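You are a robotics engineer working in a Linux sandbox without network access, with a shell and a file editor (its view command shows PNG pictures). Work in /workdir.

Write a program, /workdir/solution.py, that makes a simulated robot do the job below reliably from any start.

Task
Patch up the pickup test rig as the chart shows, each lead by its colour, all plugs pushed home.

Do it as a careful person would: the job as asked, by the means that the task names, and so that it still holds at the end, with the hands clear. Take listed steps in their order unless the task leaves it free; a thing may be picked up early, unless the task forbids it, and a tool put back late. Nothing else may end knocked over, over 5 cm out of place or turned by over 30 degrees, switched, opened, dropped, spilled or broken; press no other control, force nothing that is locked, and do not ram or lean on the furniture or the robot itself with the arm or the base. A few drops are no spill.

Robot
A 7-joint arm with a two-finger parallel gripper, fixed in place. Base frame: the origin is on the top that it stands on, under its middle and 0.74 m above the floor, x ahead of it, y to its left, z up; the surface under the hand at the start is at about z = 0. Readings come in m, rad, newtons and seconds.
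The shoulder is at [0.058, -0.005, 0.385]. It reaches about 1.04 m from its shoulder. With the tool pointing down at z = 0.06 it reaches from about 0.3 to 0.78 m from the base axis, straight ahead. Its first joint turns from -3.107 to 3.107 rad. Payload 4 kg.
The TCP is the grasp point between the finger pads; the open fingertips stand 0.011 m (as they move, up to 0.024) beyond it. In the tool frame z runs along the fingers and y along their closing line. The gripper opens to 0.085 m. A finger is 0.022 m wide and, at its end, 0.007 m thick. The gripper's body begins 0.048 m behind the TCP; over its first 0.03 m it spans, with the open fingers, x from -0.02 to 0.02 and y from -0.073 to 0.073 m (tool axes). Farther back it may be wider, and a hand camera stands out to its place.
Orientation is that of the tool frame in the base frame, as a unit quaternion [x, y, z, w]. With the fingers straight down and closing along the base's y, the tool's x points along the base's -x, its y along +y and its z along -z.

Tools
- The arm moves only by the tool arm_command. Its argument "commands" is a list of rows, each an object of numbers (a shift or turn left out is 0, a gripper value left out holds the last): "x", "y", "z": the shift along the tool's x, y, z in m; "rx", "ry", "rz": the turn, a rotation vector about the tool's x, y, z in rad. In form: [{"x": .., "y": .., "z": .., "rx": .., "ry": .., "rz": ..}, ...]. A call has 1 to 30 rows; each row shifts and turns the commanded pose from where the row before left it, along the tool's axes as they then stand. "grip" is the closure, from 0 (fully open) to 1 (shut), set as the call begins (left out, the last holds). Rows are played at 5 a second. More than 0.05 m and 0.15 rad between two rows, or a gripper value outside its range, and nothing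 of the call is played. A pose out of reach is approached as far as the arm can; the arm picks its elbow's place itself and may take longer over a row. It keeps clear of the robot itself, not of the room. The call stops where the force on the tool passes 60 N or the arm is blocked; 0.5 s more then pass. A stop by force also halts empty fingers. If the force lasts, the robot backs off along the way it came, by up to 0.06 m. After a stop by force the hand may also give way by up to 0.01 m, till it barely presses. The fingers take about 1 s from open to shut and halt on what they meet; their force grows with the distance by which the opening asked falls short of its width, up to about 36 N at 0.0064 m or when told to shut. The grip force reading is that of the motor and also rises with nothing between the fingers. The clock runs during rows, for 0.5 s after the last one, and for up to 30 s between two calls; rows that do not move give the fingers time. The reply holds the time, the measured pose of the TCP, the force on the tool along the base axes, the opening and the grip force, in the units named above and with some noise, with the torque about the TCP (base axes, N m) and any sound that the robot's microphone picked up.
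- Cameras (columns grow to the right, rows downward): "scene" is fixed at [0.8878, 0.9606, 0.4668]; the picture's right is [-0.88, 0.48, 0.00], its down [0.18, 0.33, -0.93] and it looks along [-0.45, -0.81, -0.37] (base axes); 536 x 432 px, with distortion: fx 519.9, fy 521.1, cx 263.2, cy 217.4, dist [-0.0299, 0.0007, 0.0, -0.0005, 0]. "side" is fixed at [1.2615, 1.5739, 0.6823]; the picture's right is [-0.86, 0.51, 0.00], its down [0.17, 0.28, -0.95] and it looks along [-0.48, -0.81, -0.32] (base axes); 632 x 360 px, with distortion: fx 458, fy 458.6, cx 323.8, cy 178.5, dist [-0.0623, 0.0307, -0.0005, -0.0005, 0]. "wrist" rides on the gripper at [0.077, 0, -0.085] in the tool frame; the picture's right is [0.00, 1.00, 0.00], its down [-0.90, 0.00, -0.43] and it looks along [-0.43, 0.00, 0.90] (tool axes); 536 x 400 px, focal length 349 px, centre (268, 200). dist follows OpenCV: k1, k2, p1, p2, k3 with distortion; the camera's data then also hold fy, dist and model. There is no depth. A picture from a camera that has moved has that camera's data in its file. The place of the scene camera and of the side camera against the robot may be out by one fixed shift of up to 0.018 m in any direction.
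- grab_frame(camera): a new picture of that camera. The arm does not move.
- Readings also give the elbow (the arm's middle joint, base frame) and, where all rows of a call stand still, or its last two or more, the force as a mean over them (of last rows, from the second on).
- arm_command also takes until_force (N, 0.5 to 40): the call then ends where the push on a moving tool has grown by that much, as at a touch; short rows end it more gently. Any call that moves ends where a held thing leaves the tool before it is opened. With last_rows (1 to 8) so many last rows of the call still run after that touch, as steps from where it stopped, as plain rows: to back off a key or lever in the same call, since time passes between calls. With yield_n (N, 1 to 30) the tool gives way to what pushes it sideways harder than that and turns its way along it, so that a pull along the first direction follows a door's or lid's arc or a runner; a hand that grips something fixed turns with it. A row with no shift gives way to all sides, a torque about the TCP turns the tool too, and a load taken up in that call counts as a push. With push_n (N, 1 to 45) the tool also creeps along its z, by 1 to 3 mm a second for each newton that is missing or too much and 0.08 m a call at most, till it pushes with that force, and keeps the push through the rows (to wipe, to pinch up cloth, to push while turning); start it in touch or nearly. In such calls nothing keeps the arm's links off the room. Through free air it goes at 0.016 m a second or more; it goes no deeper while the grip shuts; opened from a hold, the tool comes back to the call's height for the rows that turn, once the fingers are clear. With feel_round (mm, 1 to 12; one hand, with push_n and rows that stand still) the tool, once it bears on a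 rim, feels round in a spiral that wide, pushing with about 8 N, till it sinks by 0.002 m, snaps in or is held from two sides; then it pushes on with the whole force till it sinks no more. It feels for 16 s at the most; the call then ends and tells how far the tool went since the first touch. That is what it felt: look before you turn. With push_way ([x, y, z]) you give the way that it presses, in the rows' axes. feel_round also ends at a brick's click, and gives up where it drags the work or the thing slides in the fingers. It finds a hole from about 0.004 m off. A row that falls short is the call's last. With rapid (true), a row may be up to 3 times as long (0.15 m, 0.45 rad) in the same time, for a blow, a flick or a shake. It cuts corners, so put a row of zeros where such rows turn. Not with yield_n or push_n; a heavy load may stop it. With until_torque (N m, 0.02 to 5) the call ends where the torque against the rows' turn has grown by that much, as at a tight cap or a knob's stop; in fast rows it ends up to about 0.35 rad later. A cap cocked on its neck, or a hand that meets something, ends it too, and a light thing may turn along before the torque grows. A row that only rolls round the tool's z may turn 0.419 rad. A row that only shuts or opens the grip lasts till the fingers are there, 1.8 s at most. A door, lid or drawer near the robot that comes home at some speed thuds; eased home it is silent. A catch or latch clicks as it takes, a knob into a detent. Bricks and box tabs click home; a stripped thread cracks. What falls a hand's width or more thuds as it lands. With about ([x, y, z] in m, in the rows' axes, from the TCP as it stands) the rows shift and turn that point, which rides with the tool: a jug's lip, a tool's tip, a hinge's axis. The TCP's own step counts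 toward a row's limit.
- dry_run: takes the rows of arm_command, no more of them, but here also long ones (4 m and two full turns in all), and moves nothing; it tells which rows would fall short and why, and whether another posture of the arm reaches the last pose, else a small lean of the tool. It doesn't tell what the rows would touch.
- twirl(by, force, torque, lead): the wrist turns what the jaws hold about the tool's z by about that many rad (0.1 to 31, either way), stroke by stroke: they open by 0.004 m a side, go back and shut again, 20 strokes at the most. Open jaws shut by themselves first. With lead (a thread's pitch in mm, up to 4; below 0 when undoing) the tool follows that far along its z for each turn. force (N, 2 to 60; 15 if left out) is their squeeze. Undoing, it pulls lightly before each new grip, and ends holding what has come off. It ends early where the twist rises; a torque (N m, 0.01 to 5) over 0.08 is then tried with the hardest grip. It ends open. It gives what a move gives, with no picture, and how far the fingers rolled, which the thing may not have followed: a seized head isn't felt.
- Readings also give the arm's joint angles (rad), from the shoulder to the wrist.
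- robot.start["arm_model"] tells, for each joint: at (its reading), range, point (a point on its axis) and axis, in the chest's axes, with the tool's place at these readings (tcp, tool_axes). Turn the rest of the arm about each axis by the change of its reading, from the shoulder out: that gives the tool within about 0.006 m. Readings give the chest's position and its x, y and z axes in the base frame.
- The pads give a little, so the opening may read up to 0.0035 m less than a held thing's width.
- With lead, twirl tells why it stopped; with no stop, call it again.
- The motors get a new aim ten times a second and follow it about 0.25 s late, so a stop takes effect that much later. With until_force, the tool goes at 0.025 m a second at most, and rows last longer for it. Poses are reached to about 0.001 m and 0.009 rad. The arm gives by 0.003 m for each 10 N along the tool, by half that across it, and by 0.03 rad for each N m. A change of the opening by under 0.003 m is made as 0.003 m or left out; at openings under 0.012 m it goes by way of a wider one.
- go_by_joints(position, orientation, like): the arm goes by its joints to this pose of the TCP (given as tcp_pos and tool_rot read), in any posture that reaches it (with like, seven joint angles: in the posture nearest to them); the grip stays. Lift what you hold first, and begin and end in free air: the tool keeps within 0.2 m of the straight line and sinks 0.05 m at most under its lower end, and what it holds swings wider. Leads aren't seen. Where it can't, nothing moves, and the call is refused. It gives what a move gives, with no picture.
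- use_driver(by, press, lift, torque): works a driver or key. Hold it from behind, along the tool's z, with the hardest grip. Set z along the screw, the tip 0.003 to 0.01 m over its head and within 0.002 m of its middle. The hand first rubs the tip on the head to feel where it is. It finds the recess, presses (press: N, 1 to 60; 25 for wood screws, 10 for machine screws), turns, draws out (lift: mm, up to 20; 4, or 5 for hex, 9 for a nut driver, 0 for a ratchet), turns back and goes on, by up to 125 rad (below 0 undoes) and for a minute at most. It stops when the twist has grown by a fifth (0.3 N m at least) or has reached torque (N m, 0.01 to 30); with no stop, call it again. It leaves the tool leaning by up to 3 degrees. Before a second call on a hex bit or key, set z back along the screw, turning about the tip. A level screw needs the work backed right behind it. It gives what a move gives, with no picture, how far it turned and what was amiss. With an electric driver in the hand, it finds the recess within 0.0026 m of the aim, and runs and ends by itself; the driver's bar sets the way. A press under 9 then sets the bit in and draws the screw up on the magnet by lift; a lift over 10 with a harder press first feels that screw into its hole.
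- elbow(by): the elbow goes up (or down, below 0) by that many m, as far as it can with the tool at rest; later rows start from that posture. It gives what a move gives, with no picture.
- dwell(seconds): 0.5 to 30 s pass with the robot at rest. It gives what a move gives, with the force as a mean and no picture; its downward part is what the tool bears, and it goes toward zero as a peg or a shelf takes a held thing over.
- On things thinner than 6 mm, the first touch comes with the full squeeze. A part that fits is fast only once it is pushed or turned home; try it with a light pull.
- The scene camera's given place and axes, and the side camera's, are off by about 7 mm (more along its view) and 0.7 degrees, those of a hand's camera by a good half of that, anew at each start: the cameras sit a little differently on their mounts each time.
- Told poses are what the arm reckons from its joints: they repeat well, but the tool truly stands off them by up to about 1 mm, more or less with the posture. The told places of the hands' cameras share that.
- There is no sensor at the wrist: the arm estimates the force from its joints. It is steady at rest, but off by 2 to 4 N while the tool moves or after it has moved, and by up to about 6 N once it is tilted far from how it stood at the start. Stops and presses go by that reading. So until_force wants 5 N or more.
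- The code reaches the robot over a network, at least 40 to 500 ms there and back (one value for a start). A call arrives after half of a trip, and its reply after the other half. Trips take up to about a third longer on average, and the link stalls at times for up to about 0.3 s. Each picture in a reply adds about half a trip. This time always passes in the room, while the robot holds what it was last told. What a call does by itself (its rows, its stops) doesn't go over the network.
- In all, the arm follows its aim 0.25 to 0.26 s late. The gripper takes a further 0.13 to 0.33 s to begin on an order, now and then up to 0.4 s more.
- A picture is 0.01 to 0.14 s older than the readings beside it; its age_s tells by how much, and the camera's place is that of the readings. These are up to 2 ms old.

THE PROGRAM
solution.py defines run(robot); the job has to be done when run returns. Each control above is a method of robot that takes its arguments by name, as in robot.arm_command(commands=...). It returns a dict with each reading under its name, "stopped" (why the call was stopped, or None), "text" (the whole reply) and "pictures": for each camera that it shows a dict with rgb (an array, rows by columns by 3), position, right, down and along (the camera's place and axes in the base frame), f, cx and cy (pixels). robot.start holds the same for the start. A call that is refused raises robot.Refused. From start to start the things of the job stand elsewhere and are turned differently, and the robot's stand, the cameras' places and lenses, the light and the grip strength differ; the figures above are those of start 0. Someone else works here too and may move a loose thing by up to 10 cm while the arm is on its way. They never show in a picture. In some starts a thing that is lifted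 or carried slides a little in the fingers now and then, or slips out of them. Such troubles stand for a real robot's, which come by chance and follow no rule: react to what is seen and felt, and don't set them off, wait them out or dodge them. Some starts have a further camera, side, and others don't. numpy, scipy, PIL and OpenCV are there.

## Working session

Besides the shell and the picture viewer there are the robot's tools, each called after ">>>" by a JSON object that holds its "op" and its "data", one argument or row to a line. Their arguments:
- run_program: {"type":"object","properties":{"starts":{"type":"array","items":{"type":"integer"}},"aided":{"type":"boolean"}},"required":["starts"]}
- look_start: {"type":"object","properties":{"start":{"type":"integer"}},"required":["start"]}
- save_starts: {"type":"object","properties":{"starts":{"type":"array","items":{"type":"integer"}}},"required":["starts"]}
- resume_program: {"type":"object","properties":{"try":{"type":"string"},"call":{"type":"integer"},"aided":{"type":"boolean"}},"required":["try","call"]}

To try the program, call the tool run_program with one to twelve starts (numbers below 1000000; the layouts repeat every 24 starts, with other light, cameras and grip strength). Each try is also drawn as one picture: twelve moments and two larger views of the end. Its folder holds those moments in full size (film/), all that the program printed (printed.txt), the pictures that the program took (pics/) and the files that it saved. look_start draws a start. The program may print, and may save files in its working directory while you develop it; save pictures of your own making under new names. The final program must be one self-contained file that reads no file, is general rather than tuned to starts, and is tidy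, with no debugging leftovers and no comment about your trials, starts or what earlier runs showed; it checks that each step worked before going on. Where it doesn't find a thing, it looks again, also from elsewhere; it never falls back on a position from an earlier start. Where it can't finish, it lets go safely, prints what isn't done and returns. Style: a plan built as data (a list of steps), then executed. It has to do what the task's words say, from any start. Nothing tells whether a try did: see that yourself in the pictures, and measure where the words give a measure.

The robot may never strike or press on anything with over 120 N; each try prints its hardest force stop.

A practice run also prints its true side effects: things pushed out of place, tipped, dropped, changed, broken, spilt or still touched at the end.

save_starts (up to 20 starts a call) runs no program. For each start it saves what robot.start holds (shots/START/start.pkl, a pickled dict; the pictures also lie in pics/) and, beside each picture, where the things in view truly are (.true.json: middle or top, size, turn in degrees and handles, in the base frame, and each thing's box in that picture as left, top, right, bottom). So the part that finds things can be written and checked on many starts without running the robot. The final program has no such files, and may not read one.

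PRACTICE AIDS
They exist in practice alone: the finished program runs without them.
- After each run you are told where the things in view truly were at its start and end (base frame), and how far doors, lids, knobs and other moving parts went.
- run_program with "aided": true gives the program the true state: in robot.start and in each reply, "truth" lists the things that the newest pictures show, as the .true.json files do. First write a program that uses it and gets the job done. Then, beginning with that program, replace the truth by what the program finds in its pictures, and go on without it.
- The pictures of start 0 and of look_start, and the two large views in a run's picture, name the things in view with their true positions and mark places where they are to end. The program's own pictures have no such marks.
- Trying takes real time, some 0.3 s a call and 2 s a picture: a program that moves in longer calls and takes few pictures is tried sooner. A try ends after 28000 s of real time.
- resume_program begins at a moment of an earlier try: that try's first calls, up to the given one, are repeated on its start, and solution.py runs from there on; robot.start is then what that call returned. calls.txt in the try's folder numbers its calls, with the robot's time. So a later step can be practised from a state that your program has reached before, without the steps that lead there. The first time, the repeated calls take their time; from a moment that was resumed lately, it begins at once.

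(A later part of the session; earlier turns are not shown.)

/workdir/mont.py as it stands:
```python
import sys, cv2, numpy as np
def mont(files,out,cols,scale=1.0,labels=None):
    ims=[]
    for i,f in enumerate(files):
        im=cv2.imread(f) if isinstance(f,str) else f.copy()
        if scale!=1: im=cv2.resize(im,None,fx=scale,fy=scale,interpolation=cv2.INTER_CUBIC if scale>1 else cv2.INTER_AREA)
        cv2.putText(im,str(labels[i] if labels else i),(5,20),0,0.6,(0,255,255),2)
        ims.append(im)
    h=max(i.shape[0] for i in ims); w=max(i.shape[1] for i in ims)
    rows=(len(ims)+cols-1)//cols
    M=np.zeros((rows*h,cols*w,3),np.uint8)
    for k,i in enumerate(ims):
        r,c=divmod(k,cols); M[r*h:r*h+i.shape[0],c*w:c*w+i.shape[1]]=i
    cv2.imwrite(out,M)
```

View /workdir/tmp/m.png

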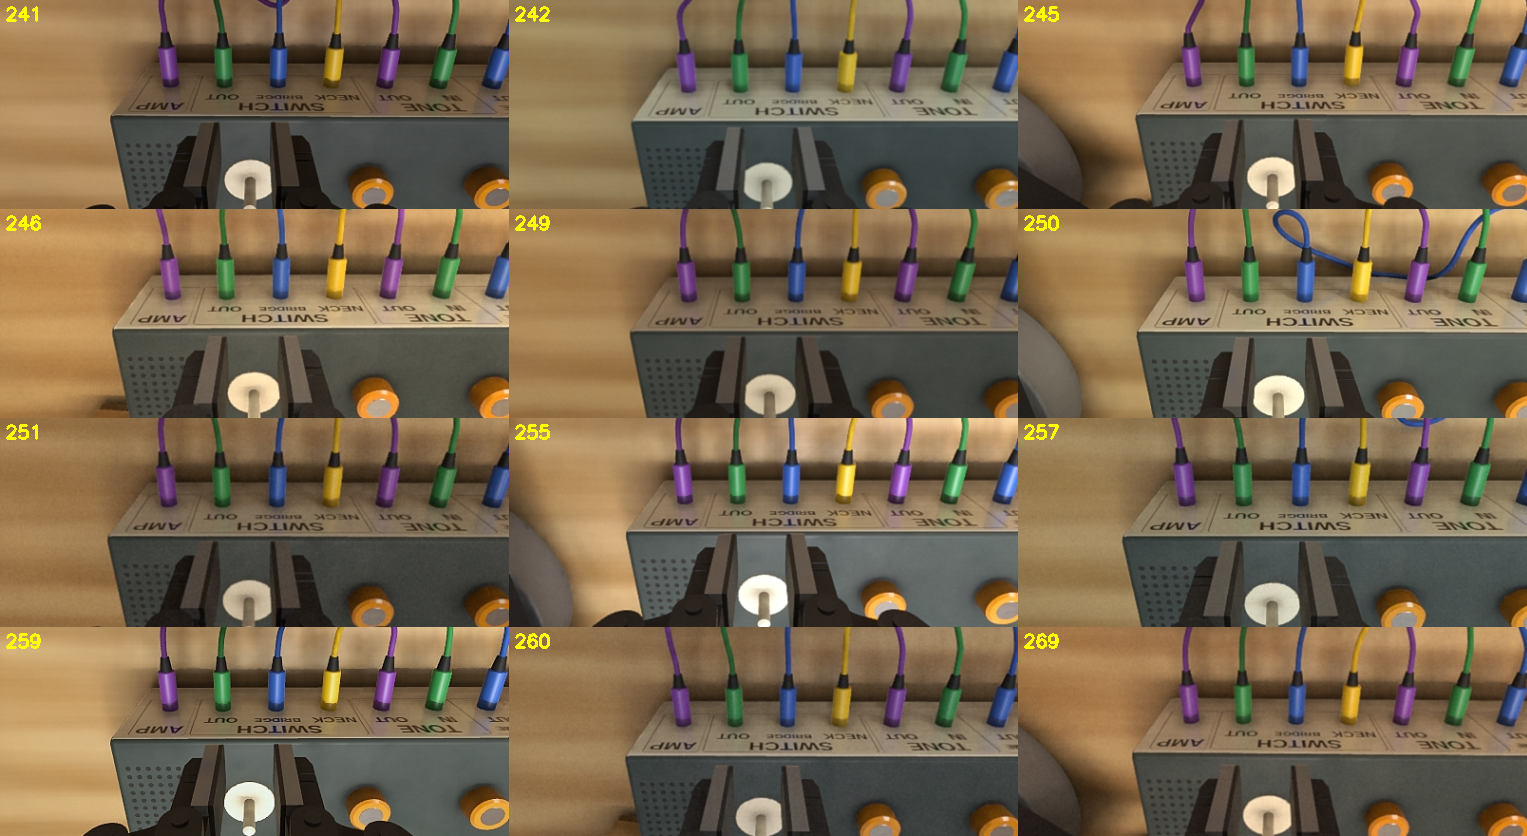

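```bash
cd /workdir && cat build.sh && ./build.sh && wc -l solution.py && awk 'length>100' solution.py | head && python3 -m pyflakes solution.py 2>&1 | head; grep -n -i -E "open\(|pickle|debug|TODO|trial|start [0-9]|run [0-9]|truth" solution.py | head -20; cat ends.py
```

```text
#!/bin/bash
cd /workdir; cat src/p1.py src/p2.py src/p3.py src/p4.py > solution.py
cp solution.py sol.py
for f in "$@"; do cat src/$f.py >> solution.py; done
python3 -m py_compile solution.py
2077 solution.py
python3.13: No module named pyflakes
# the last wrist picture (sockets 8-11) of each run
import glob,sys,cv2,os
from mont import mont
ims=[];lb=[]
for d in sorted(glob.glob('runs/'+sys.argv[1])):
    f=sorted(glob.glob(d+'/pics/*_wrist.png'),key=lambda s:int(os.path.basename(s).split('_')[0]))[-1]
    ims.append(cv2.imread(f)[110:330]); lb.append(d[-3:])
mont(ims,'tmp/m.png',3,0.95,lb)
```

```bash
cd /workdir && sed -n 1,420p solution.py
```

```text
"""Patch up the pickup test rig as its chart shows.

The hand camera finds the rig, its sockets, the chart and the leads. A lead is lifted by one
plug, its free end is laid on a clear part of the table, and both plugs are then pushed home.

Rig axes: a runs along the face from the first socket to the last, d out of the face, z up.
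Plug axes: x runs from the cord to the pin and begins at the pin's tip, z is up.
A hand pose is (x, y, z, yaw, lean x, lean y); the camera looks the way of the yaw.
"""
import contextlib
import itertools

import cv2
import numpy as np
from scipy import ndimage
from scipy.optimize import least_squares
from scipy.spatial.transform import Rotation

# The robot.
SHOULDER = np.array([0.06, 0.0, 0.385])
POLE, POLE_ROOM = np.array([-0.055, 0.155]), 0.135
UPPER_ARM, FOREARM, WRIST_BACK = 0.421, 0.314, 0.3095
ELBOW_ROOM, UPRIGHT = 0.095, 0.33
WRIST_RANGE = (0.258, 0.715)
TWIST_RANGE = (-2 * np.pi - 0.3, 0.3)
FINGER_TIP = 0.024
FULL_OPENING = 0.0865
CAMERA_AT = np.array([0.0769, 0.0, -0.0852])
CAMERA_AXES = np.array([[0, 1, 0], [-0.9027, 0, -0.4303], [-0.4303, 0, 0.9027]]).T
DOWN = np.diag([-1.0, 1.0, -1.0])
UP = np.array([0.0, 0.0, 1.0])

# The rig and its leads.
RIG_HALF, RIG_DEPTH, RIG_HEIGHT = 0.22, 0.107, 0.086
SOCKET_Z = 0.042
SOCKET_A = (np.arange(12) - 5.5) * 0.036
PIN, BODY_END, PLUG_END, BODY_RADIUS = 0.014, 0.041, 0.05, 0.0055
CORD, CORD_RADIUS = 0.29, 0.002

# The handling.
OPENINGS, RELEASE = (0.026, 0.018), 0.02
HOVER, STAND_OFF, TRAVEL, OVERHEAD = 0.06, 0.006, 0.11, 0.41
REGRASP, HOPELESS, HOME = 1.4, 4.5, 0.0025
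ROUNDS, TRIES, ATTEMPTS = 3, 4, 20
HIGH, HANG, STRETCHED, TOUCH_DOWN, LAID = 0.49, 0.4, 0.335, 0.33, 0.28

# Heights at which the hand sets out across the table and arrives, the best pair first.
OVER_CORDS = ((0.19, 0.19), (0.26, 0.26), (0.34, 0.34), (0.44, 0.44))
NEARBY = ((TRAVEL, TRAVEL),) + OVER_CORDS
DIRECT = ((0.0, 0.0),) + OVER_CORDS
LEASHED = ((0.1, 0.18), (0.09, 0.14), (0.09, 0.09))
OVER_ALL = ((HIGH, HIGH),)


class Trouble(Exception):
    """A step did not work out."""


# A fit that has too little to go on raises ValueError; that, too, ends only its step.
SETBACKS = (Trouble, ValueError)


# ---------------------------------------------------------------- geometry

def grid(*axes):
    return np.stack(np.meshgrid(*axes, indexing="ij"), -1).reshape(-1, len(axes))


def wrap(angle):
    return (angle + np.pi) % (2 * np.pi) - np.pi


def unit(vector):
    return vector / np.linalg.norm(vector, axis=-1, keepdims=True)


def heading(yaw):
    return np.array([np.cos(yaw), np.sin(yaw), 0.0])


def bearing(vector):
    return np.arctan2(vector[..., 1], vector[..., 0])


def turn(x=0.0, y=0.0, z=0.0):
    return Rotation.from_rotvec([x, y, z]).as_matrix()


def axes_of(poses):
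    """Tool axes (as columns) of one pose or of many."""
    poses = np.asarray(poses, float)
    zero = np.zeros(poses.shape[:-1])
    lean = Rotation.from_rotvec(np.stack([poses[..., 4], poses[..., 5], zero], -1))
    yaw = Rotation.from_rotvec(np.stack([zero, zero, poses[..., 3]], -1))
    return (lean * yaw).as_matrix() @ DOWN


def hand_axes(yaw, tilt=0.0, roll=0.0):
    """Tool axes over a level plug: tilted towards its pin, and rolled about it."""
    return turn(z=yaw) @ turn(x=roll) @ turn(y=-tilt) @ DOWN


def pose_of(position, axes, near=0.0):
    """The pose with these tool axes; of its yaws the one next to near."""
    swing = np.cross(-UP, axes[:, 2])
    size = np.linalg.norm(swing)
    lean = swing * np.arctan2(size, -axes[2, 2]) / max(size, 1e-12)
    yaw = bearing(-(turn(*-lean) @ axes[:, 0]))
    return np.r_[position, near + wrap(yaw - near), lean[:2]]


def shifted(pose, by):
    return pose + np.concatenate([by, np.zeros_like(by)], -1)


def drawn_back(pose, distance):
    """The pose moved back along the fingers."""
    return shifted(pose, -distance * axes_of(pose)[:, 2])


def wrist_of(poses):
    """The wrist's middle as seen from the shoulder."""
    poses = np.asarray(poses)
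    return poses[..., :3] - WRIST_BACK * axes_of(poses)[..., 2] - SHOULDER


def elbow_of(poses):
    """The elbow's place when it stands as high as it can."""
    wrist = wrist_of(poses)
    way, far = unit(wrist), np.linalg.norm(wrist, axis=-1, keepdims=True)
    along = (far ** 2 + UPPER_ARM ** 2 - FOREARM ** 2) / (2 * far)
    above = np.sqrt(np.maximum(UPPER_ARM ** 2 - along ** 2, 0))
    return SHOULDER + along * way + above * unit(UP - way * way[..., 2:])


def radius_of(poses):
    """The distance from the first joint's axis."""
    return np.linalg.norm(poses[..., :2] - SHOULDER[:2], axis=-1)


def reach_margin(poses):
    wrist = wrist_of(poses)
    far = np.linalg.norm(wrist, axis=-1)
    aside = np.hypot(wrist[..., 0], wrist[..., 1])
    return np.minimum(np.minimum(far - WRIST_RANGE[0], WRIST_RANGE[1] - far), aside - 0.13)


def twist_of(poses):
    """The yaw against the way the arm points, which the last joint has to supply."""
    return np.asarray(poses)[..., 3] - bearing(wrist_of(poses))


def windings(pose):
    """The pose with each of the full turns that the last joint allows."""
    turned = [pose + [0, 0, 0, 2 * np.pi * n, 0, 0] for n in range(-3, 4)]
    return [p for p in turned if TWIST_RANGE[0] <= twist_of(p) <= TWIST_RANGE[1]]


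def within_reach(poses):
    """The poses, leaned towards or away from the shoulder as far as their reach needs it."""
    poses = np.array(poses, float)
    for _ in range(12):
        short = np.clip(-reach_margin(poses), 0, 0.03)
        if not np.any(short > 2e-4):
            break
        wrist = wrist_of(poses)
        way = bearing(wrist) + np.pi * (np.linalg.norm(wrist, axis=-1) > 0.6)
        poses[..., 4] -= np.sin(way) * short / WRIST_BACK
        poses[..., 5] += np.cos(way) * short / WRIST_BACK
    return poses


def within_twist(poses, spare=0.6):
    """The poses, turned as little as leaves the last joint this much of its range to spare."""
    poses, (low, high) = np.array(poses, float), TWIST_RANGE
    poses[..., 3] += np.clip(twist_of(poses), low + spare, high - spare) - twist_of(poses)
    return poses


def outline(*sections):
    """Points on a solid that is given by its sections (z, x from, x to, y from, y to)."""
    points = []
    for first, second in zip(sections, sections[1:]):
        count = 2 + int(abs(first[0] - second[0]) / (0.008 if second[0] > -0.09 else 0.03))
        for z, x0, x1, y0, y1 in np.linspace(first, second, count):
            points.append(grid([x0, (x0 + x1) / 2, x1], [y0, (y0 + y1) / 2, y1], [z]))
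    return np.vstack(points)


def finger_points(opening):
    """Points on the finger at the tool's +y and on its links."""
    h = opening / 2
    tip = FINGER_TIP - 0.013 * max(0.0, (opening - 0.02) / 0.065) ** 2
    return outline((tip, -0.011, 0.011, h, h + 0.007),
                   (tip - 0.024, -0.011, 0.011, h, h + 0.013),
                   (tip - 0.038, -0.0135, 0.0135, h, h + 0.019),
                   (tip - 0.054, -0.014, 0.014, h, h + 0.033),
                   (-0.048, -0.02, 0.02, 0.0, max(0.056, h + 0.033)),
                   (-0.066, -0.02, 0.02, 0.0, max(0.068, h + 0.031)),
                   (-0.08, -0.02, 0.02, 0.0, max(0.066, h + 0.031)))


HAND_BODY = np.vstack([
    outline((-0.078, -0.03, 0.03, -0.04, 0.04), (-0.15, -0.038, 0.038, -0.038, 0.038),
            (-0.31, -0.04, 0.04, -0.04, 0.04)),
    outline((-0.074, 0.054, 0.1, -0.022, 0.022), (-0.12, 0.06, 0.11, -0.022, 0.022)),
    outline((-0.15, 0.04, 0.078, -0.046, 0.046), (-0.19, 0.04, 0.078, -0.046, 0.046))])


def hand_points(opening):
    finger = finger_points(opening)
    return np.vstack([finger, finger * [1, -1, 1], HAND_BODY])


def box_distance(points, low, high):
    out = np.maximum(np.asarray(low) - points, points - np.asarray(high))
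    return np.linalg.norm(np.maximum(out, 0), axis=-1) + np.minimum(out.max(-1), 0)


def stand_distance(points):
    """Distance from the robot's own plate, column and pole."""
    plate = box_distance(points, [-0.09, -0.145, -1], [0.122, 0.212, 0.108])
    column = np.hypot(points[..., 0] - SHOULDER[0], points[..., 1]) - 0.06
    column = np.maximum(column, points[..., 2] - 0.45)
    pole = np.linalg.norm(points[..., :2] - POLE, axis=-1) - 0.05
    return np.minimum(plate, np.minimum(column, pole))


def rig_axes(yaw):
    """Rows: the rig's a, d and z. The yaw is the way that a plug is pushed in."""
    c, s, zero = np.cos(yaw), np.sin(yaw), np.zeros_like(yaw)
    rows = ([s, -c, zero], [-c, -s, zero], [zero, zero, zero + 1])
    return np.stack([np.stack(row, -1) for row in rows], -2)


class Rig:
    """Where the rig stands, which sockets are filled, and what the hand must keep clear of."""

    def __init__(self, x, y, yaw):
        self.filled = {}
        self.place(x, y, yaw)

    def place(self, x, y, yaw):
        self.origin, self.yaw, self.axes = np.array([x, y, 0.0]), yaw, rig_axes(yaw)

    def world(self, points):
        return np.asarray(points, float) @ self.axes + self.origin

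    def local(self, points):
        return (np.asarray(points, float) - self.origin) @ self.axes.T

    def socket(self, index, out=0.0):
        return self.world([SOCKET_A[index], out, SOCKET_Z])

    def solid_distance(self, points):
        """Distance from the rig's case and from what stands on it."""
        local = self.local(points)
        case = box_distance(local, [-RIG_HALF, -RIG_DEPTH, -1], [RIG_HALF, 0, RIG_HEIGHT])
        pickups = box_distance(local, [-0.216, -0.092, 0], [0.09, -0.014, 0.104])
        switch = box_distance(local, [0.12, -0.075, 0], [0.165, -0.03, 0.13])
        return np.minimum(case, np.minimum(pickups, switch))

    def wall_distance(self, points):
        local = self.local(points)
        return np.minimum(0.68 - local[..., 0], local[..., 1] + 0.35)

    def distance(self, points, but=None):
        """Distance from all that stands above the table, but the plug in one socket."""
        local = self.local(points)
        near = np.minimum(self.solid_distance(points), stand_distance(points) - 0.004)
        ledge = box_distance(local, [-0.27, -1, -1], [0.27, -0.125, 0.1])
        sheet = local @ [0, 0.92, 0.39] + 0.08
        sheet = np.maximum(sheet, np.maximum(np.abs(local[..., 0]) - 0.29, local[..., 2] - 0.37))
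        back = box_distance(local, [-1, -1, -1], [1, -0.17, 0.3])
        near = np.min([near, ledge, sheet, back, self.wall_distance(points) - 0.035], 0)
        for index in self.filled:
            if index != but:
                off = local - [SOCKET_A[index], 0, SOCKET_Z]
                off[..., 1] = np.maximum(off[..., 1] - (PLUG_END - PIN), 0)
                near = np.minimum(near, np.linalg.norm(off, axis=-1) - BODY_RADIUS)
        return near

    def clearance(self, poses, opening, but=None):
        """For each pose, the least room that hand and elbow have; the tips may near the table."""
        poses, points = np.atleast_2d(poses), hand_points(opening)
        world = points @ axes_of(poses).transpose(0, 2, 1) + poses[:, None, :3]
        table = world[..., 2] + np.where(points[:, 2] > 0, 0.02, -0.004)
        elbow = self.wall_distance(elbow_of(poses)) - ELBOW_ROOM
        return np.minimum(np.minimum(self.distance(world, but), table).min(1), elbow)


# ---------------------------------------------------------------- pictures

# Colours as (log red/green, log green/blue), counted from the colour of the table's wood.
HUES = {"white": (-0.18, -0.31), "red": (0.83, -0.21), "yellow": (0.0, 0.72),
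        "blue": (-0.58, -0.89), "green": (-0.73, 0.15), "purple": (0.32, -1.04)}
WOOD = np.array([5.0, 0.22, 0.38])


def ramp(value, low, high):
    return np.clip((value - low) / (high - low), 0, 1)


def tones_of(rgb):
    """Log brightness and the two log colour ratios."""
    c = np.log(rgb.astype(np.float32) + 12)
    return np.stack([c.mean(-1), c[..., 0] - c[..., 1], c[..., 1] - c[..., 2]], -1)


def wood_tone(tones):
    """The tone of the lit table among these, or None if too little of it is there."""
    light, red, yellow = tones.T
    tones = tones[(red < 1.2 * yellow) & (red > 0.25 * yellow) & (red + yellow > 0.3)
                  & (light > 4.0)]
    if len(tones) < 60:
        return None
    low, high = np.percentile(tones[:, 0], [40, 90])
    tones = tones[(tones[:, 0] >= low) & (tones[:, 0] <= high)]
    warmth = tones[:, 1] + tones[:, 2]
    return np.median(tones[warmth > 0.75 * np.percentile(warmth, 90)], 0)


class Picture:
    """One picture. mount is the camera's error (shift and turn in its own axes), wood the
    table's tone in the same camera's picture before."""

    def __init__(self, data, mount=None, wood=None):
        self.rgb = np.asarray(data["rgb"])
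        self.size = np.array(self.rgb.shape[1::-1])
        self.focal = np.array([data["f"], data.get("fy", data["f"])])
        self.centre = np.array([data["cx"], data["cy"]]) - 0.5
        self.dist = np.asarray(data.get("dist", np.zeros(5)), float)
        self.told = (np.asarray(data["position"], float),
                     np.array([data["right"], data["down"], data["along"]], float).T)
        self.set_mount(np.zeros(6) if mount is None else mount)
        self.hidden = np.zeros(self.rgb.shape[:2], np.uint8)
        tones = tones_of(self.rgb)
        table = grid(np.arange(-0.2, 0.9, 0.01), np.arange(-0.7, 0.8, 0.01), [0.0])
        radius = np.hypot(table[:, 0], table[:, 1])
        table = table[(radius > 0.2) & (radius < (0.65 if wood is None else 0.95))]
        samples = self.sample(tones, table[self.shows(table)])
        if wood is not None and self.position[2] < 0.35:
            samples = samples[(np.abs(samples - wood)[:, 1:] < (0.08, 0.12)).all(1)]
        self.wood = next(tone for tone in (wood_tone(samples), wood, WOOD) if tone is not None)
        self.tones = (tones - self.wood).astype(np.float32)
        self.maps = {}

    def set_mount(self, mount):
        self.position = self.told[0] + self.told[1] @ mount[:3]
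        self.axes = self.told[1] @ turn(*mount[3:])

    def tool(self):
        """The tool's position and axes when a hand camera's picture was taken."""
        axes = self.told[1] @ CAMERA_AXES.T
        return self.told[0] - axes @ CAMERA_AT, axes

    def project(self, points):
        seen = (points - self.position) @ self.axes
        flat = seen[..., :2] / np.maximum(seen[..., 2:], 1e-4)
        r2 = np.minimum((flat ** 2).sum(-1, keepdims=True), 1.5)
        return flat * (1 + r2 * (self.dist[0] + r2 * self.dist[1])) * self.focal + self.centre

    def sample(self, image, points):
        """The image's values where these points appear."""
        pixels = np.clip(self.project(points), -1, self.size).astype(np.float32).reshape(-1, 2)
        count = len(pixels)
        pixels = np.pad(pixels, ((0, 1024 - count % 1024), (0, 0))).reshape(-1, 1024, 2)
        values = cv2.remap(image, pixels, None, cv2.INTER_LINEAR, borderMode=cv2.BORDER_REPLICATE)
        return values.reshape(-1, *image.shape[2:])[:count].reshape(
            points.shape[:-1] + image.shape[2:])

    def shows(self, points):
        pixels = self.project(points)
        inside = ((pixels >= 1) & (pixels <= self.size - 2)).all(-1)
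        return inside & (self.sample(self.hidden, points) == 0)

    def cover(self, points, margin=3):
        """The part of the picture that a convex solid with these points covers."""
        mask = np.zeros_like(self.hidden)
        points = points[(points - self.position) @ self.axes[:, 2] > 0.015]
        if len(points) > 2:
            hull = cv2.convexHull(np.clip(self.project(points), -9000, 9000).astype(np.int32))
            cv2.fillConvexPoly(mask, hull, 255)
        return cv2.dilate(mask, np.ones((2 * margin + 1,) * 2, np.uint8))

    def hide_fingers(self, opening):
        position, axes = self.tool()
        finger = finger_points(opening)
        for side, (low, high) in itertools.product((1, -1), ((-0.02, 0.03), (-0.07, -0.012))):
            part = finger[(finger[:, 2] > low) & (finger[:, 2] < high)] * [1, side, 1]
            if high < 0:
                part[:, 1] = side * np.maximum(np.abs(part[:, 1]), opening / 2 * 0.6)
            self.hidden |= self.cover(part @ axes.T + position, margin=10)

    def colour(self, name):
        """How much each pixel looks like a lead's colour, "black" or "slate", from 0 to 1."""
        if name not in self.maps:
            light, hue = self.tones[..., 0], self.tones[..., 1:]
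            if name == "slate":
                share = (ramp(-hue.sum(-1), 0.22, 0.42) * ramp(-light, 0.0, 0.2)
                         * ramp(light, -1.4, -1.0))
            elif name == "black":
                vivid = np.max([self.colour(c) for c in HUES if c != "white"], 0)
                share = ramp(-light, 0.35, 0.85) * (1 - vivid)
            else:
                size = np.hypot(*HUES[name])
                way = np.array(HUES[name]) / size
                along, across = hue @ way, np.abs(hue @ [-way[1], way[0]])
                if name == "white":
                    share = ramp(along, 0.14, 0.27) * ramp(-across, -0.15, -0.08)
                    share *= ramp(light, -0.4, -0.1) * ramp(-along, -0.65, -0.5)
                else:
                    share = ramp(along, 0.18 + 0.12 * size, 0.18 + 0.4 * size)
                    share *= ramp(0.45 * along - across, -0.05, 0.05)
            self.maps[name] = share.astype(np.float32)
        return self.maps[name]


# ---------------------------------------------------------------- the rig
```

```bash
cd /workdir && sed -n 420,900p solution.py
```

```text
def rig_looks():
    """Points on and round the rig, the way they face, and a weight: above 0 where the rig's
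    slate colour should be, below 0 where it should not."""
    span, top, up = np.linspace, [RIG_HEIGHT], (0, 0, 1)
    parts = [(grid(span(-0.215, 0.215, 14), [-0.004], top), up, 1),
             (grid(span(-0.11, 0.215, 10), [-0.102], top), up, 1),
             (grid([0.19, 0.216], span(-0.09, -0.02, 4), top), up, 1),
             (grid([-0.11, -0.037, 0.037, 0.108], [-0.035, -0.06], top), up, 1),
             (grid([-0.148], span(-0.08, -0.035, 4), [0.1]), up, 1),
             (grid([-0.0736, 0.0, 0.0736], [-0.05], [0.09, 0.097]), up, -2),
             (grid([0.138, 0.15], [-0.045], top), up, -2),
             (grid([-0.21, -0.19], span(-0.08, -0.035, 3), [0.1]), up, -1.5),
             (grid(span(-0.21, 0.21, 12), [0], [0.02, 0.075]), (0, 1, 0), -0.5),
             (grid(span(-0.21, 0.21, 12), [0.005], top), (0, 1, 2), -1),
             (grid(span(-0.1, 0.21, 8), [-0.113], top), (0, 1, 2), -1),
             (grid([-0.227], span(-0.1, -0.01, 4), top), (1, 0, 0.5), -1.5),
             (grid([0.227], span(-0.1, -0.01, 4), top), (-1, 0, 0.5), -1.5),
             (grid([-0.22], [-0.02, -0.09], [0.02, 0.06]), (-1, 0, 0), 1),
             (grid([0.22], [-0.02, -0.09], [0.02, 0.06]), (1, 0, 0), 1),
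             (grid([-0.25], span(-0.1, 0, 4), [0]), (-1, 0, 0), -1),
             (grid([0.25], span(-0.1, 0, 4), [0]), (1, 0, 0), -1)]
    return np.array([(*point, *way, weight) for points, way, weight in parts for point in points])


def rig_match(picture, places):
    """How well the picture agrees with the rig standing at each place (x, y, yaw), up to 1."""
    looks, axes = rig_looks(), rig_axes(places[:, 2])
    points = looks[:, :3] @ axes + (places * [1, 1, 0])[:, None]
    sight = unit(picture.position - points)
    counted = looks[:, 6] * ((sight * (looks[:, 3:6] @ axes)).sum(-1) > 0.1) * picture.shows(points)
    slate = picture.sample(picture.colour("slate"), points)
    dark, light = np.maximum(counted, 0), np.maximum(-counted, 0)
    return ((slate * dark).sum(1) / (dark.sum(1) + 8)
            - ((slate * light).sum(1) + 4) / (light.sum(1) + 8))


def climb(score, starts, steps):
    """Improve each start on ever finer grids; returns the places and their scores."""
    places = np.atleast_2d(starts)
    offsets = grid(*[np.arange(-2, 3)] * places.shape[1])
    offsets = offsets[np.argsort(np.abs(offsets).sum(1), kind="stable")]
    for step in steps:
        tried = places[:, None] + offsets * step
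        scores = score(tried.reshape(-1, places.shape[1])).reshape(len(places), -1)
        places = tried[np.arange(len(places)), scores.argmax(1)]
    return places, scores.max(1)


def find_rig(pictures):
    """The rig's place (x, y, yaw) that agrees best with the pictures, and how well it does."""
    def match(places):
        spine = grid(SOCKET_A, [-RIG_DEPTH / 2], [SOCKET_Z]) @ rig_axes(places[:, 2])
        has_room = stand_distance(spine + (places * [1, 1, 0])[:, None]).min(1) > 0
        return has_room * sum(np.maximum(rig_match(picture, places), 0) for picture in pictures)

    def score(places):
        parts = np.array_split(places, 1 + len(places) // 3000)
        return np.concatenate([match(part) for part in parts])

    tops = grid(np.arange(-0.3, 0.85, 0.02), np.arange(-0.7, 0.85, 0.02), [RIG_HEIGHT])
    radius = np.hypot(tops[:, 0], tops[:, 1])
    tops = tops[(radius > 0.22) & (radius < 0.85)]
    slate = sum(picture.shows(tops)
                * picture.sample(cv2.blur(picture.colour("slate"), (7, 7)), tops)
                for picture in pictures)
    places = np.array([[*(top - heading(yaw) * RIG_DEPTH / 2)[:2], yaw]
                       for top in tops[np.argsort(-slate)[:600]]
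                       for yaw in np.arange(48) * np.pi / 24])
    steps = [np.array([s, s, 4 * s]) for s in (0.008, 0.004, 0.002, 0.001)]
    places, scores = climb(score, places[np.argsort(-score(places))[:30]], steps)
    return places[scores.argmax()], scores.max()


def spot_contrast(picture, rig, points):
    """How much darker than a ring round it each point of the rig's face is."""
    angles = np.arange(8) * np.pi / 4
    ring = 0.0045 * np.c_[np.cos(angles), np.zeros(8), np.sin(angles)] @ rig.axes
    light = np.ascontiguousarray(picture.tones[..., 0])
    around = np.sort(picture.sample(light, points[..., None, :] + ring), -1)
    return around[..., 1] - picture.sample(light, points)


def fit_socket_row(picture, rig):
    """Move the rig a little, and the camera along its view, to where the sockets show best as
    dark spots."""
    span, scores = np.arange(-0.017, 0.0175, 0.001), []
    origins = rig.world(grid(span, span, [0]))
    tried = grid(np.arange(-0.015, 0.016, 0.005), rig.yaw + np.arange(-0.08, 0.081, 0.005))
    for depth, yaw in tried:
        picture.set_mount(np.r_[0, 0, depth, 0, 0, 0])
        holes = origins[:, None] + grid(SOCKET_A, [0], [SOCKET_Z]) @ rig_axes(yaw)
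        contrast = spot_contrast(picture, rig, holes) * picture.shows(holes)
        scores.append(np.clip(contrast, -0.1, 0.4).sum(1))
    best, origin = np.unravel_index(np.argmax(scores), np.shape(scores))
    depth, yaw = tried[best]
    picture.set_mount(np.r_[0, 0, depth, 0, 0, 0])
    rig.place(*origins[origin, :2], yaw)


def find_hole(picture, rig, index, reach):
    """An empty socket's middle, looked for within reach of where it should be; or None."""
    span = np.arange(-reach, reach + 1e-6, 0.0005)
    points = rig.socket(index) + grid(span, [0], span) @ rig.axes
    contrast = spot_contrast(picture, rig, points)
    if contrast.max() < 0.22:
        return None
    middle, light = points[contrast.argmax()], np.ascontiguousarray(picture.tones[..., 0])
    patch = grid(np.linspace(-1, 1, 21), [0], np.linspace(-1, 1, 21))
    patch = 0.004 * patch[np.linalg.norm(patch, axis=1) <= 1] @ rig.axes
    for _ in range(3):
        values = picture.sample(light, middle + patch)
        weight = np.maximum(0.6 * np.percentile(values, 80) + 0.4 * values.min() - values, 0)
        middle = middle + weight @ patch / (weight.sum() + 1e-9)
    return middle


def sight_holes(picture, rig, reach):
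    """The pixel of each empty socket that the picture shows."""
    found = {}
    for index in range(len(SOCKET_A)):
        around = rig.socket(index) + grid([-0.008, 0.008], [0], [-0.008, 0.008]) @ rig.axes
        if index not in rig.filled and picture.shows(around).all():
            middle = find_hole(picture, rig, index, reach)
            if middle is not None:
                found[index] = picture.project(middle)
    return found


def calibrate(sightings, rig):
    """Fit the rig's place and the camera's mount to sightings [(picture, {socket: pixel})]."""
    def misfit(values):
        rig.place(*values[6:9])
        sway = values[9:].reshape(-1, 3)
        errors = [values[:3] / 0.003, values[3:6] / 0.006, sway.ravel() / 0.0005]
        for (picture, pixels), shift in zip(sightings, sway):
            picture.set_mount(values[:6])
            holes = np.array([rig.socket(index) for index in pixels]) + shift
            errors.append((picture.project(holes) - list(pixels.values())).ravel() / 0.25)
        return np.concatenate(errors)

    first = np.r_[np.zeros(6), rig.origin[:2], rig.yaw, np.zeros(3 * len(sightings))]
    values = least_squares(misfit, first, x_scale=0.001).x
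    values = least_squares(misfit, values, x_scale=0.001, loss="soft_l1", f_scale=2).x
    return values[:6], np.sqrt(np.mean(misfit(values) ** 2))


# ---------------------------------------------------------------- the chart

def chart_points(rig, along, up):
    """Points on the chart's leaning sheet, along the rig and up from the sheet's foot."""
    up, along = np.meshgrid(up, along, indexing="ij")
    return rig.world(np.stack([along, -0.17 - 0.42 * up, 0.07 + 0.91 * up], -1))


def chart_middle(picture, rig):
    """Where along the rig the middle of the chart's coloured lines appears."""
    along = np.arange(-0.4, 0.4, 0.002)
    points = chart_points(rig, along, np.arange(0.13, 0.22, 0.002))
    share = sum(picture.sample(picture.colour(colour), points)
                for colour in HUES if colour != "white")
    lines = along[(share * picture.shows(points)).mean(0) > 0.15]
    return (lines.min() + lines.max()) / 2 if len(lines) else 0.0


def read_chart(picture, rig):
    """Which two sockets each colour joins, from the chart's row of dots; None if unclear."""
    points = chart_points(rig, np.arange(-0.4, 0.4, 0.001), np.arange(0.3, 0.14, -0.001))
    seen, dots = picture.shows(points), []
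    for colour in HUES:
        if colour != "white":
            share = picture.sample(picture.colour(colour), points) * seen
            fill = cv2.GaussianBlur(share, (0, 0), 4.5, borderType=cv2.BORDER_CONSTANT)
            for _ in range(2):
                row, column = np.unravel_index(fill.argmax(), fill.shape)
                if fill[row, column] < 0.45:
                    return None
                dots.append((column, row, colour))
                cv2.circle(fill, (int(column), int(row)), 25, 0, -1)
    columns, rows, colours = zip(*sorted(dots))
    line = np.polyfit(columns, rows, 1)
    gaps = np.diff(columns)
    slots = np.r_[0, np.cumsum(np.round(gaps / np.median(gaps)))].astype(int)
    spacing = np.polyfit(slots, columns, 2)
    if (np.abs(np.polyval(line, columns) - rows).max() > 5 or slots[-1] >= len(SOCKET_A)
            or np.abs(np.polyval(spacing, slots) - columns).max() > 4 or len(set(slots)) < 10):
        return None

    # The white dots are outlines. They fill the gaps, and as many slots at the ends as are left.
    light = picture.sample(np.ascontiguousarray(picture.tones[..., 0]), points)
    circle = np.exp(1j * np.arange(16) * np.pi / 8)

    def outlined(slot):
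        column = np.polyval(spacing, slot)
        middles = grid(np.arange(-4, 5), np.arange(-4, 5)) @ [1, 1j]
        middles = middles + column + 1j * np.polyval(line, column)
        radii = np.polyval(np.polyder(spacing), slot) * np.array([0.08, 0.32, 0.18, 0.2, 0.22])
        spots = middles[:, None] + radii[:, None, None] * circle
        values = ndimage.map_coordinates(light, [spots.imag, spots.real], order=1, mode="nearest")
        return np.percentile(values[:2].min(0) - values[2:].min(0), 35, axis=1).max()

    fits = [min(outlined(k - first) for k in range(len(SOCKET_A)) if k - first not in slots)
            for first in range(len(SOCKET_A) - slots[-1])]
    first = int(np.argmax(fits))
    if fits[first] < 0.04 + 1.5 * max([0.0] + sorted(fits)[:-1]):
        return None
    named = dict(zip(slots + first, colours))
    return {colour: [k for k in range(len(SOCKET_A)) if named.get(k, "white") == colour]
            for colour in HUES}


# ---------------------------------------------------------------- the leads

def plug_looks():
    """Points (x, y, height of the surface) on a plug's body, beside it, ahead, on its boot."""
    body = grid(-np.linspace(PIN + 0.0013, BODY_END - 0.0022, 9), np.linspace(-0.0042, 0.0042, 5))
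    body = np.c_[body, np.sqrt(BODY_RADIUS ** 2 - body[:, 1] ** 2)]
    beside = grid(-np.linspace(PIN + 0.002, BODY_END - 0.002, 6), [-0.007, 0.007], [0.0])
    ahead = grid([-PIN + 0.0015, -PIN + 0.004], [-0.0035, 0.0035], [0.0043])
    boot = grid(-np.linspace(BODY_END + 0.0015, PLUG_END - 0.001, 4), [-0.0015, 0.0015], [0.003])
    return body, beside, ahead, boot


def plug_shares(picture, colour, tips, ways):
    """For plugs with these tips and ways: the colour on, beside and ahead of the body, and
    the black of the boot. Each is a share from 0 to 1."""
    sight = picture.position - (tips - 0.028 * ways)
    ahead = (sight * ways).sum(-1, keepdims=True)
    front = sight - ahead * ways
    front /= np.linalg.norm(front, axis=-1, keepdims=True)
    shares = []
    for part, (points, name) in enumerate(zip(plug_looks(), (colour, colour, colour, "black"))):
        up = np.where(ahead > 0, -front, front) if part == 2 else front
        axes = np.stack([ways, np.cross(front, ways), up], 1)
        shares.append(picture.sample(picture.colour(name), points @ axes + tips[:, None]).mean(1))
    return np.array(shares)


def plug_score(shares):
    return np.array([1.0, -0.35, -0.3, 0.6]) @ shares


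class Plug:
    """A plug: its colour, its pin's tip, and the way that it points. A piece of cord that is
    to be gripped counts as a thin plug."""

    def __init__(self, colour, tip, way, radius=BODY_RADIUS):
        self.colour, self.tip, self.way, self.radius = colour, tip, way, radius
        self.middle, self.covered = tip - way * (PIN + BODY_END) / 2, False


def fit_lying_plugs(picture, colour, middles):
    """The plugs of this colour that lie on the table near these middles."""
    def lines(places):
        ways = np.c_[np.cos(places[:, 2]), np.sin(places[:, 2]), np.zeros(len(places))]
        return places * [1, 1, 0] + UP * BODY_RADIUS + ways * (PIN + BODY_END) / 2, ways

    def score(places):
        return plug_score(plug_shares(picture, colour, *lines(places)))

    starts = []
    for middle in middles:
        tried = np.array([[*(middle + heading(yaw) * slide)[:2], yaw]
                          for yaw in np.arange(32) * np.pi / 16 for slide in (-0.007, 0, 0.007)])
        starts.append(tried[score(tried).argmax()])
    steps = [np.array([s, s, 40 * s]) for s in (0.002, 0.001, 0.0004)]
    places, scores = climb(score, starts, steps)
    tips, ways = lines(places)
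    body, beside, _, boot = plug_shares(picture, colour, tips, ways)
    plugs = []
    for k in np.argsort(-scores):
        plug = Plug(colour, tips[k], ways[k])
        whole = picture.shows(tips[k] - np.outer([PIN, 0.03, PLUG_END], ways[k])).all()
        if whole and body[k] > 0.6 and boot[k] > 0.3 and beside[k] < 0.65 and scores[k] > 0.8:
            if all(np.linalg.norm(plug.middle - other.middle) > 0.0095 for other in plugs):
                plugs.append(plug)
    return plugs


def body_ends(picture, colour, tip, way):
    """For a plug that should have this tip and way: by how much the front and the rear end of
    its body appear shifted along it, and how sharp they are."""
    tint = unit(np.array([0.5 if colour == "white" else 0.15, *HUES[colour]]))
    side = unit(np.cross(picture.position - tip, way))
    axes = np.array([way, side, np.cross(way, side)])
    shifts = np.arange(-0.009, 0.009, 0.0001)
    rim = np.array([-0.0035, -0.0028, 0.0028, 0.0035])
    front = np.c_[np.full(4, 0.0005 - PIN), rim, np.sqrt(BODY_RADIUS ** 2 - rim ** 2)]
    rear = grid([-BODY_END - 0.0002], [-0.001, 0.0, 0.001], [0.0042])
    found = []
    for edge, inward in ((front, -1), (rear, 1)):
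        points = tip + edge @ axes + shifts[:, None, None] * way
        steps = sum(picture.sample(picture.tones, points + inward * gap * way).mean(1)
                    - picture.sample(picture.tones, points - inward * gap * way).mean(1)
                    for gap in (0.0003, 0.0007, 0.0012)) / 3
        if edge is front and colour == "white":
            # A shadow on the body changes its brightness, but not its hue.
            steps[:, 0] = np.minimum(np.abs(steps[:, 0]),
                                     3 * np.maximum(steps[:, 1:] @ tint[1:], 0))
        found.append((shifts[(steps @ tint).argmax()], (steps @ tint).max()))
    return np.array(found).T


def seat_of(picture, rig, socket, colour):
    """By how much a plug of this colour stands out of the socket; None if it isn't seen."""
    skews, outs = grid(np.arange(-0.3, 0.31, 0.02), np.arange(0, 0.0125, 0.001)).T
    ways = np.c_[np.cos(rig.yaw + skews), np.sin(rig.yaw + skews), 0 * skews]
    tips = rig.socket(socket) + ways * (PIN - outs)[:, None]
    shares = plug_shares(picture, colour, tips, ways)
    best = (shares[0] - 0.35 * shares[1] + 0.6 * shares[3]).argmax()
    (_, shift), (_, sharpness) = body_ends(picture, colour, tips[best], ways[best])
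    return outs[best] - shift if shares[0, best] > 0.4 and sharpness > 0.1 else None


def side_offset(picture, tip, way):
    """How far to its left a held plug appears, from the mirror line of its boot."""
    side = unit(np.cross(picture.position - tip, way))
    light = np.ascontiguousarray(picture.tones[..., 0])
    shifts = np.arange(-0.002, 0.00201, 0.00005)
    half = grid(-np.linspace(BODY_END - 0.008, BODY_END + 0.006, 15), np.linspace(0.001, 0.011, 26))
    middles = tip + half[:, :1] * way + shifts[:, None, None] * side
    left, right = (picture.sample(light, middles + sign * half[:, 1:] * side) for sign in (1, -1))
    likeness = [np.corrcoef(np.diff(a), np.diff(b))[0, 1] for a, b in zip(left, right)]
    return shifts[np.argmax(likeness)] * side


class Table:
    """What was last seen on the table round the rig, in cells along the rig's a and d."""

    CELL = 0.0015
    UNSEEN, BARE, OTHER = 0, 1, 2
    CODES = {colour: 3 + k for k, colour in enumerate(HUES)}

    def __init__(self, rig):
        self.rig, self.plugs = rig, []
        a, d = np.arange(-0.63, 0.63, self.CELL), np.arange(-0.26, 0.47, self.CELL)
        self.corner = np.array([a[0], d[0]])
        self.points = rig.world(grid(a, d, [0.003])).reshape(len(a), len(d), 3)
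        self.free = rig.distance(self.points) > -0.002
        self.cells = np.zeros((len(a), len(d)), np.uint8)
        self.outdate()

    def outdate(self):
        """Nothing counts as just seen any more."""
        self.latest, self.fresh = [], np.zeros(self.cells.shape, bool)

    def at(self, points, layer=None):
        index = np.rint((self.rig.local(points)[..., :2] - self.corner) / self.CELL).astype(int)
        index = np.clip(index, 0, np.array(self.cells.shape) - 1)
        return (self.cells if layer is None else layer)[index[..., 0], index[..., 1]]

    def hide_solids(self, picture):
        span = np.linspace
        case = grid(span(-RIG_HALF, RIG_HALF, 12), [-RIG_DEPTH, 0], [0, RIG_HEIGHT])
        pickups = grid([-0.216, -0.12], [-0.092, -0.014], [0.104])
        chart = grid(span(-0.27, 0.27, 12), [-0.14, -0.33], [0, 0.1])
        plate = grid(span(-0.09, 0.12, 6), span(-0.14, 0.21, 8), [0.06, 0.108])
        column = grid([0.01, 0.11], [-0.05, 0.05], span(0.1, 0.45, 12))
        for solid in (*map(self.rig.world, (case, pickups, chart)), plate, column):
            picture.hidden |= picture.cover(solid, margin=1)

    def update(self, picture):
        """Take in a hand camera's picture. latest are the plugs in it, fresh the cells."""
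        self.hide_solids(picture)
        sight = picture.position - self.points
        seen = self.free & picture.shows(self.points)
        seen &= np.linalg.norm(sight, axis=-1) < min(0.62, 2.2 * picture.position[2])
        tones = picture.sample(cv2.GaussianBlur(picture.tones, (0, 0), 0.8), self.points)
        woody = (np.abs(tones[..., 1]) < 0.14) & (np.abs(tones[..., 2]) < 0.24)
        cells = np.where(woody & (tones[..., 0] > -0.95), self.BARE, self.OTHER)
        found, most = [], 0.4
        for colour, code in self.CODES.items():
            share = picture.sample(picture.colour(colour), self.points) * seen
            cells[share > most] = code
            most = np.maximum(most, share)
            thick = cv2.GaussianBlur(share, (0, 0), 0.004 / self.CELL)
            peaks = np.argwhere((thick > 0.56) & (thick == ndimage.maximum_filter(thick, 7)))
            peaks = peaks[np.argsort(-thick[tuple(peaks.T)])[:40]]
            if len(peaks):
                found += fit_lying_plugs(picture, colour, self.points[tuple(peaks.T)])
        self.cells[seen] = cells[seen]
        found = [plug for plug in found if not self.is_plugged(plug, picture)]
        for plug in found:
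            plug.covered = self.is_covered(plug, picture)
        self.latest, self.fresh = found, ndimage.binary_erosion(seen | ~self.free, iterations=8)
        self.plugs = found + [
            old for old in self.plugs if not self.at(old.middle, self.fresh) and not any(
                new.colour == old.colour and np.linalg.norm(new.middle - old.middle) < 0.02
                for new in found)]

    def is_plugged(self, plug, picture):
        """Is this only the image of a plug that sits in a socket?"""
        pixel = picture.project(plug.middle)
        size = picture.focal[0] / np.linalg.norm(plug.middle - picture.position)
        return any(np.linalg.norm(picture.project(self.rig.socket(index, 0.0135)) - pixel)
                   < 0.012 * size for index, colour in self.rig.filled.items()
                   if colour == plug.colour)

    def is_covered(self, plug, picture):
        """Does the picture show from close by that another lead's cord runs over the plug?"""
        spine = plug.tip - np.outer(np.arange(PIN, BODY_END + 0.004, 0.001), plug.way)
        cells = self.at(spine)
        return (np.linalg.norm(plug.middle - picture.position) < 0.22
                and np.sum((cells > self.OTHER) & (cells != self.CODES[plug.colour])) > 3)

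    def of_colour(self, colour):
        return [plug for plug in self.plugs if plug.colour == colour]

    def cord_pieces(self, colour):
        """The straight pieces of a lead's cord, each pointing towards the nearest plug."""
        points, pieces = self.points[self.cells == self.CODES[colour]], []
        for middle in points[::10]:
            near = points[np.linalg.norm(points - middle, axis=1) < 0.018]
            if len(near) > 25:
                spread, ways = np.linalg.eigh(np.cov(near.T))
                if spread[1] < 0.0022 ** 2 and spread[2] > 0.009 ** 2:
                    way = ways[:, 2] * (1 if ways[:, 2] @ self.to_plug(colour, middle) >= 0 else -1)
                    pieces.append(Plug(colour, near.mean(0) + way * (PIN + BODY_END) / 2,
                                       way, CORD_RADIUS))
        return pieces

    def middles(self, colour):
        """The middles of all known parts of a lead."""
        parts = self.of_colour(colour) + self.cord_pieces(colour)
        return np.array([part.middle for part in parts]).reshape(-1, 3)

    def to_plug(self, colour, point):
        """The step from a point to the middle of the lead's nearest known plug."""
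        return min((plug.middle - point for plug in self.of_colour(colour)),
                   key=np.linalg.norm, default=np.zeros(3))

    def forget(self, colour):
        """The lead has been moved."""
        self.plugs = [plug for plug in self.plugs if plug.colour != colour]
        own = ndimage.binary_dilation(self.cells == self.CODES[colour], iterations=6)
        self.cells[own & np.isin(self.cells, (self.OTHER, self.CODES[colour]))] = self.BARE

    def lies_over(self, upper, lower):
        """The share of their crossings at which one lead lies over the other."""
        def near(colour):
            labels, _ = ndimage.label(self.cells == self.CODES[colour], np.ones((3, 3)))
            long = (np.bincount(labels.ravel())[labels] > 45) & (labels > 0)
            return ndimage.binary_dilation(long, iterations=3)

        labels, crossings = ndimage.label(near(upper) & near(lower))
        count = 0
        for middle in ndimage.center_of_mass(labels > 0, labels, range(1, crossings + 1)):
            a, d = np.rint(middle).astype(int)
            core = self.cells[a - 1:a + 2, d - 1:d + 2]
            count += (core == self.CODES[upper]).sum() > (core == self.CODES[lower]).sum()
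        return count / max(crossings, 1)

    def spots(self, middle=None, radius=0.0):
        """Points spread over the open table, or over its part round a middle."""
        spots = self.rig.world(grid(np.arange(-0.56, 0.57, 0.02),
                                    np.arange(-0.12, 0.41, 0.02), [0]))
        spots = spots[self.rig.distance(spots + 0.005 * UP) > 0.01]
        if middle is None:
            return spots
        return spots[np.linalg.norm((spots - middle)[:, :2], axis=1) < radius]

    def room(self):
        """For each cell, how far it is to anything but bare table."""
        taken = ndimage.binary_opening(self.cells == self.OTHER, iterations=2)
        taken |= (self.cells > self.OTHER) | (self.cells == self.UNSEEN) | ~self.free
        for socket in self.rig.filled:
            taken |= np.linalg.norm(self.points - self.rig.socket(socket, 0.08), axis=-1) < 0.08
        taken[[0, -1]] = taken[:, [0, -1]] = True
        return ndimage.distance_transform_edt(~taken) * self.CELL


# ---------------------------------------------------------------- motion

def course(poses, step, blend):
    """Poses a step apart along straight legs; so many rows blend at the ends and corners."""
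    poses = np.asarray(poses, float)
    legs = np.diff(poses, axis=0)
    angles = np.hypot(legs[:, 3], np.linalg.norm(legs[:, 4:], axis=1))
    rows = np.maximum(np.linalg.norm(legs[:, :3], axis=1) / step, angles / 0.135)
    times = np.r_[0, np.cumsum(rows + 1e-6)]
    ticks = np.linspace(0, times[-1], int(np.ceil(times[-1])) + 1)[1:]
```

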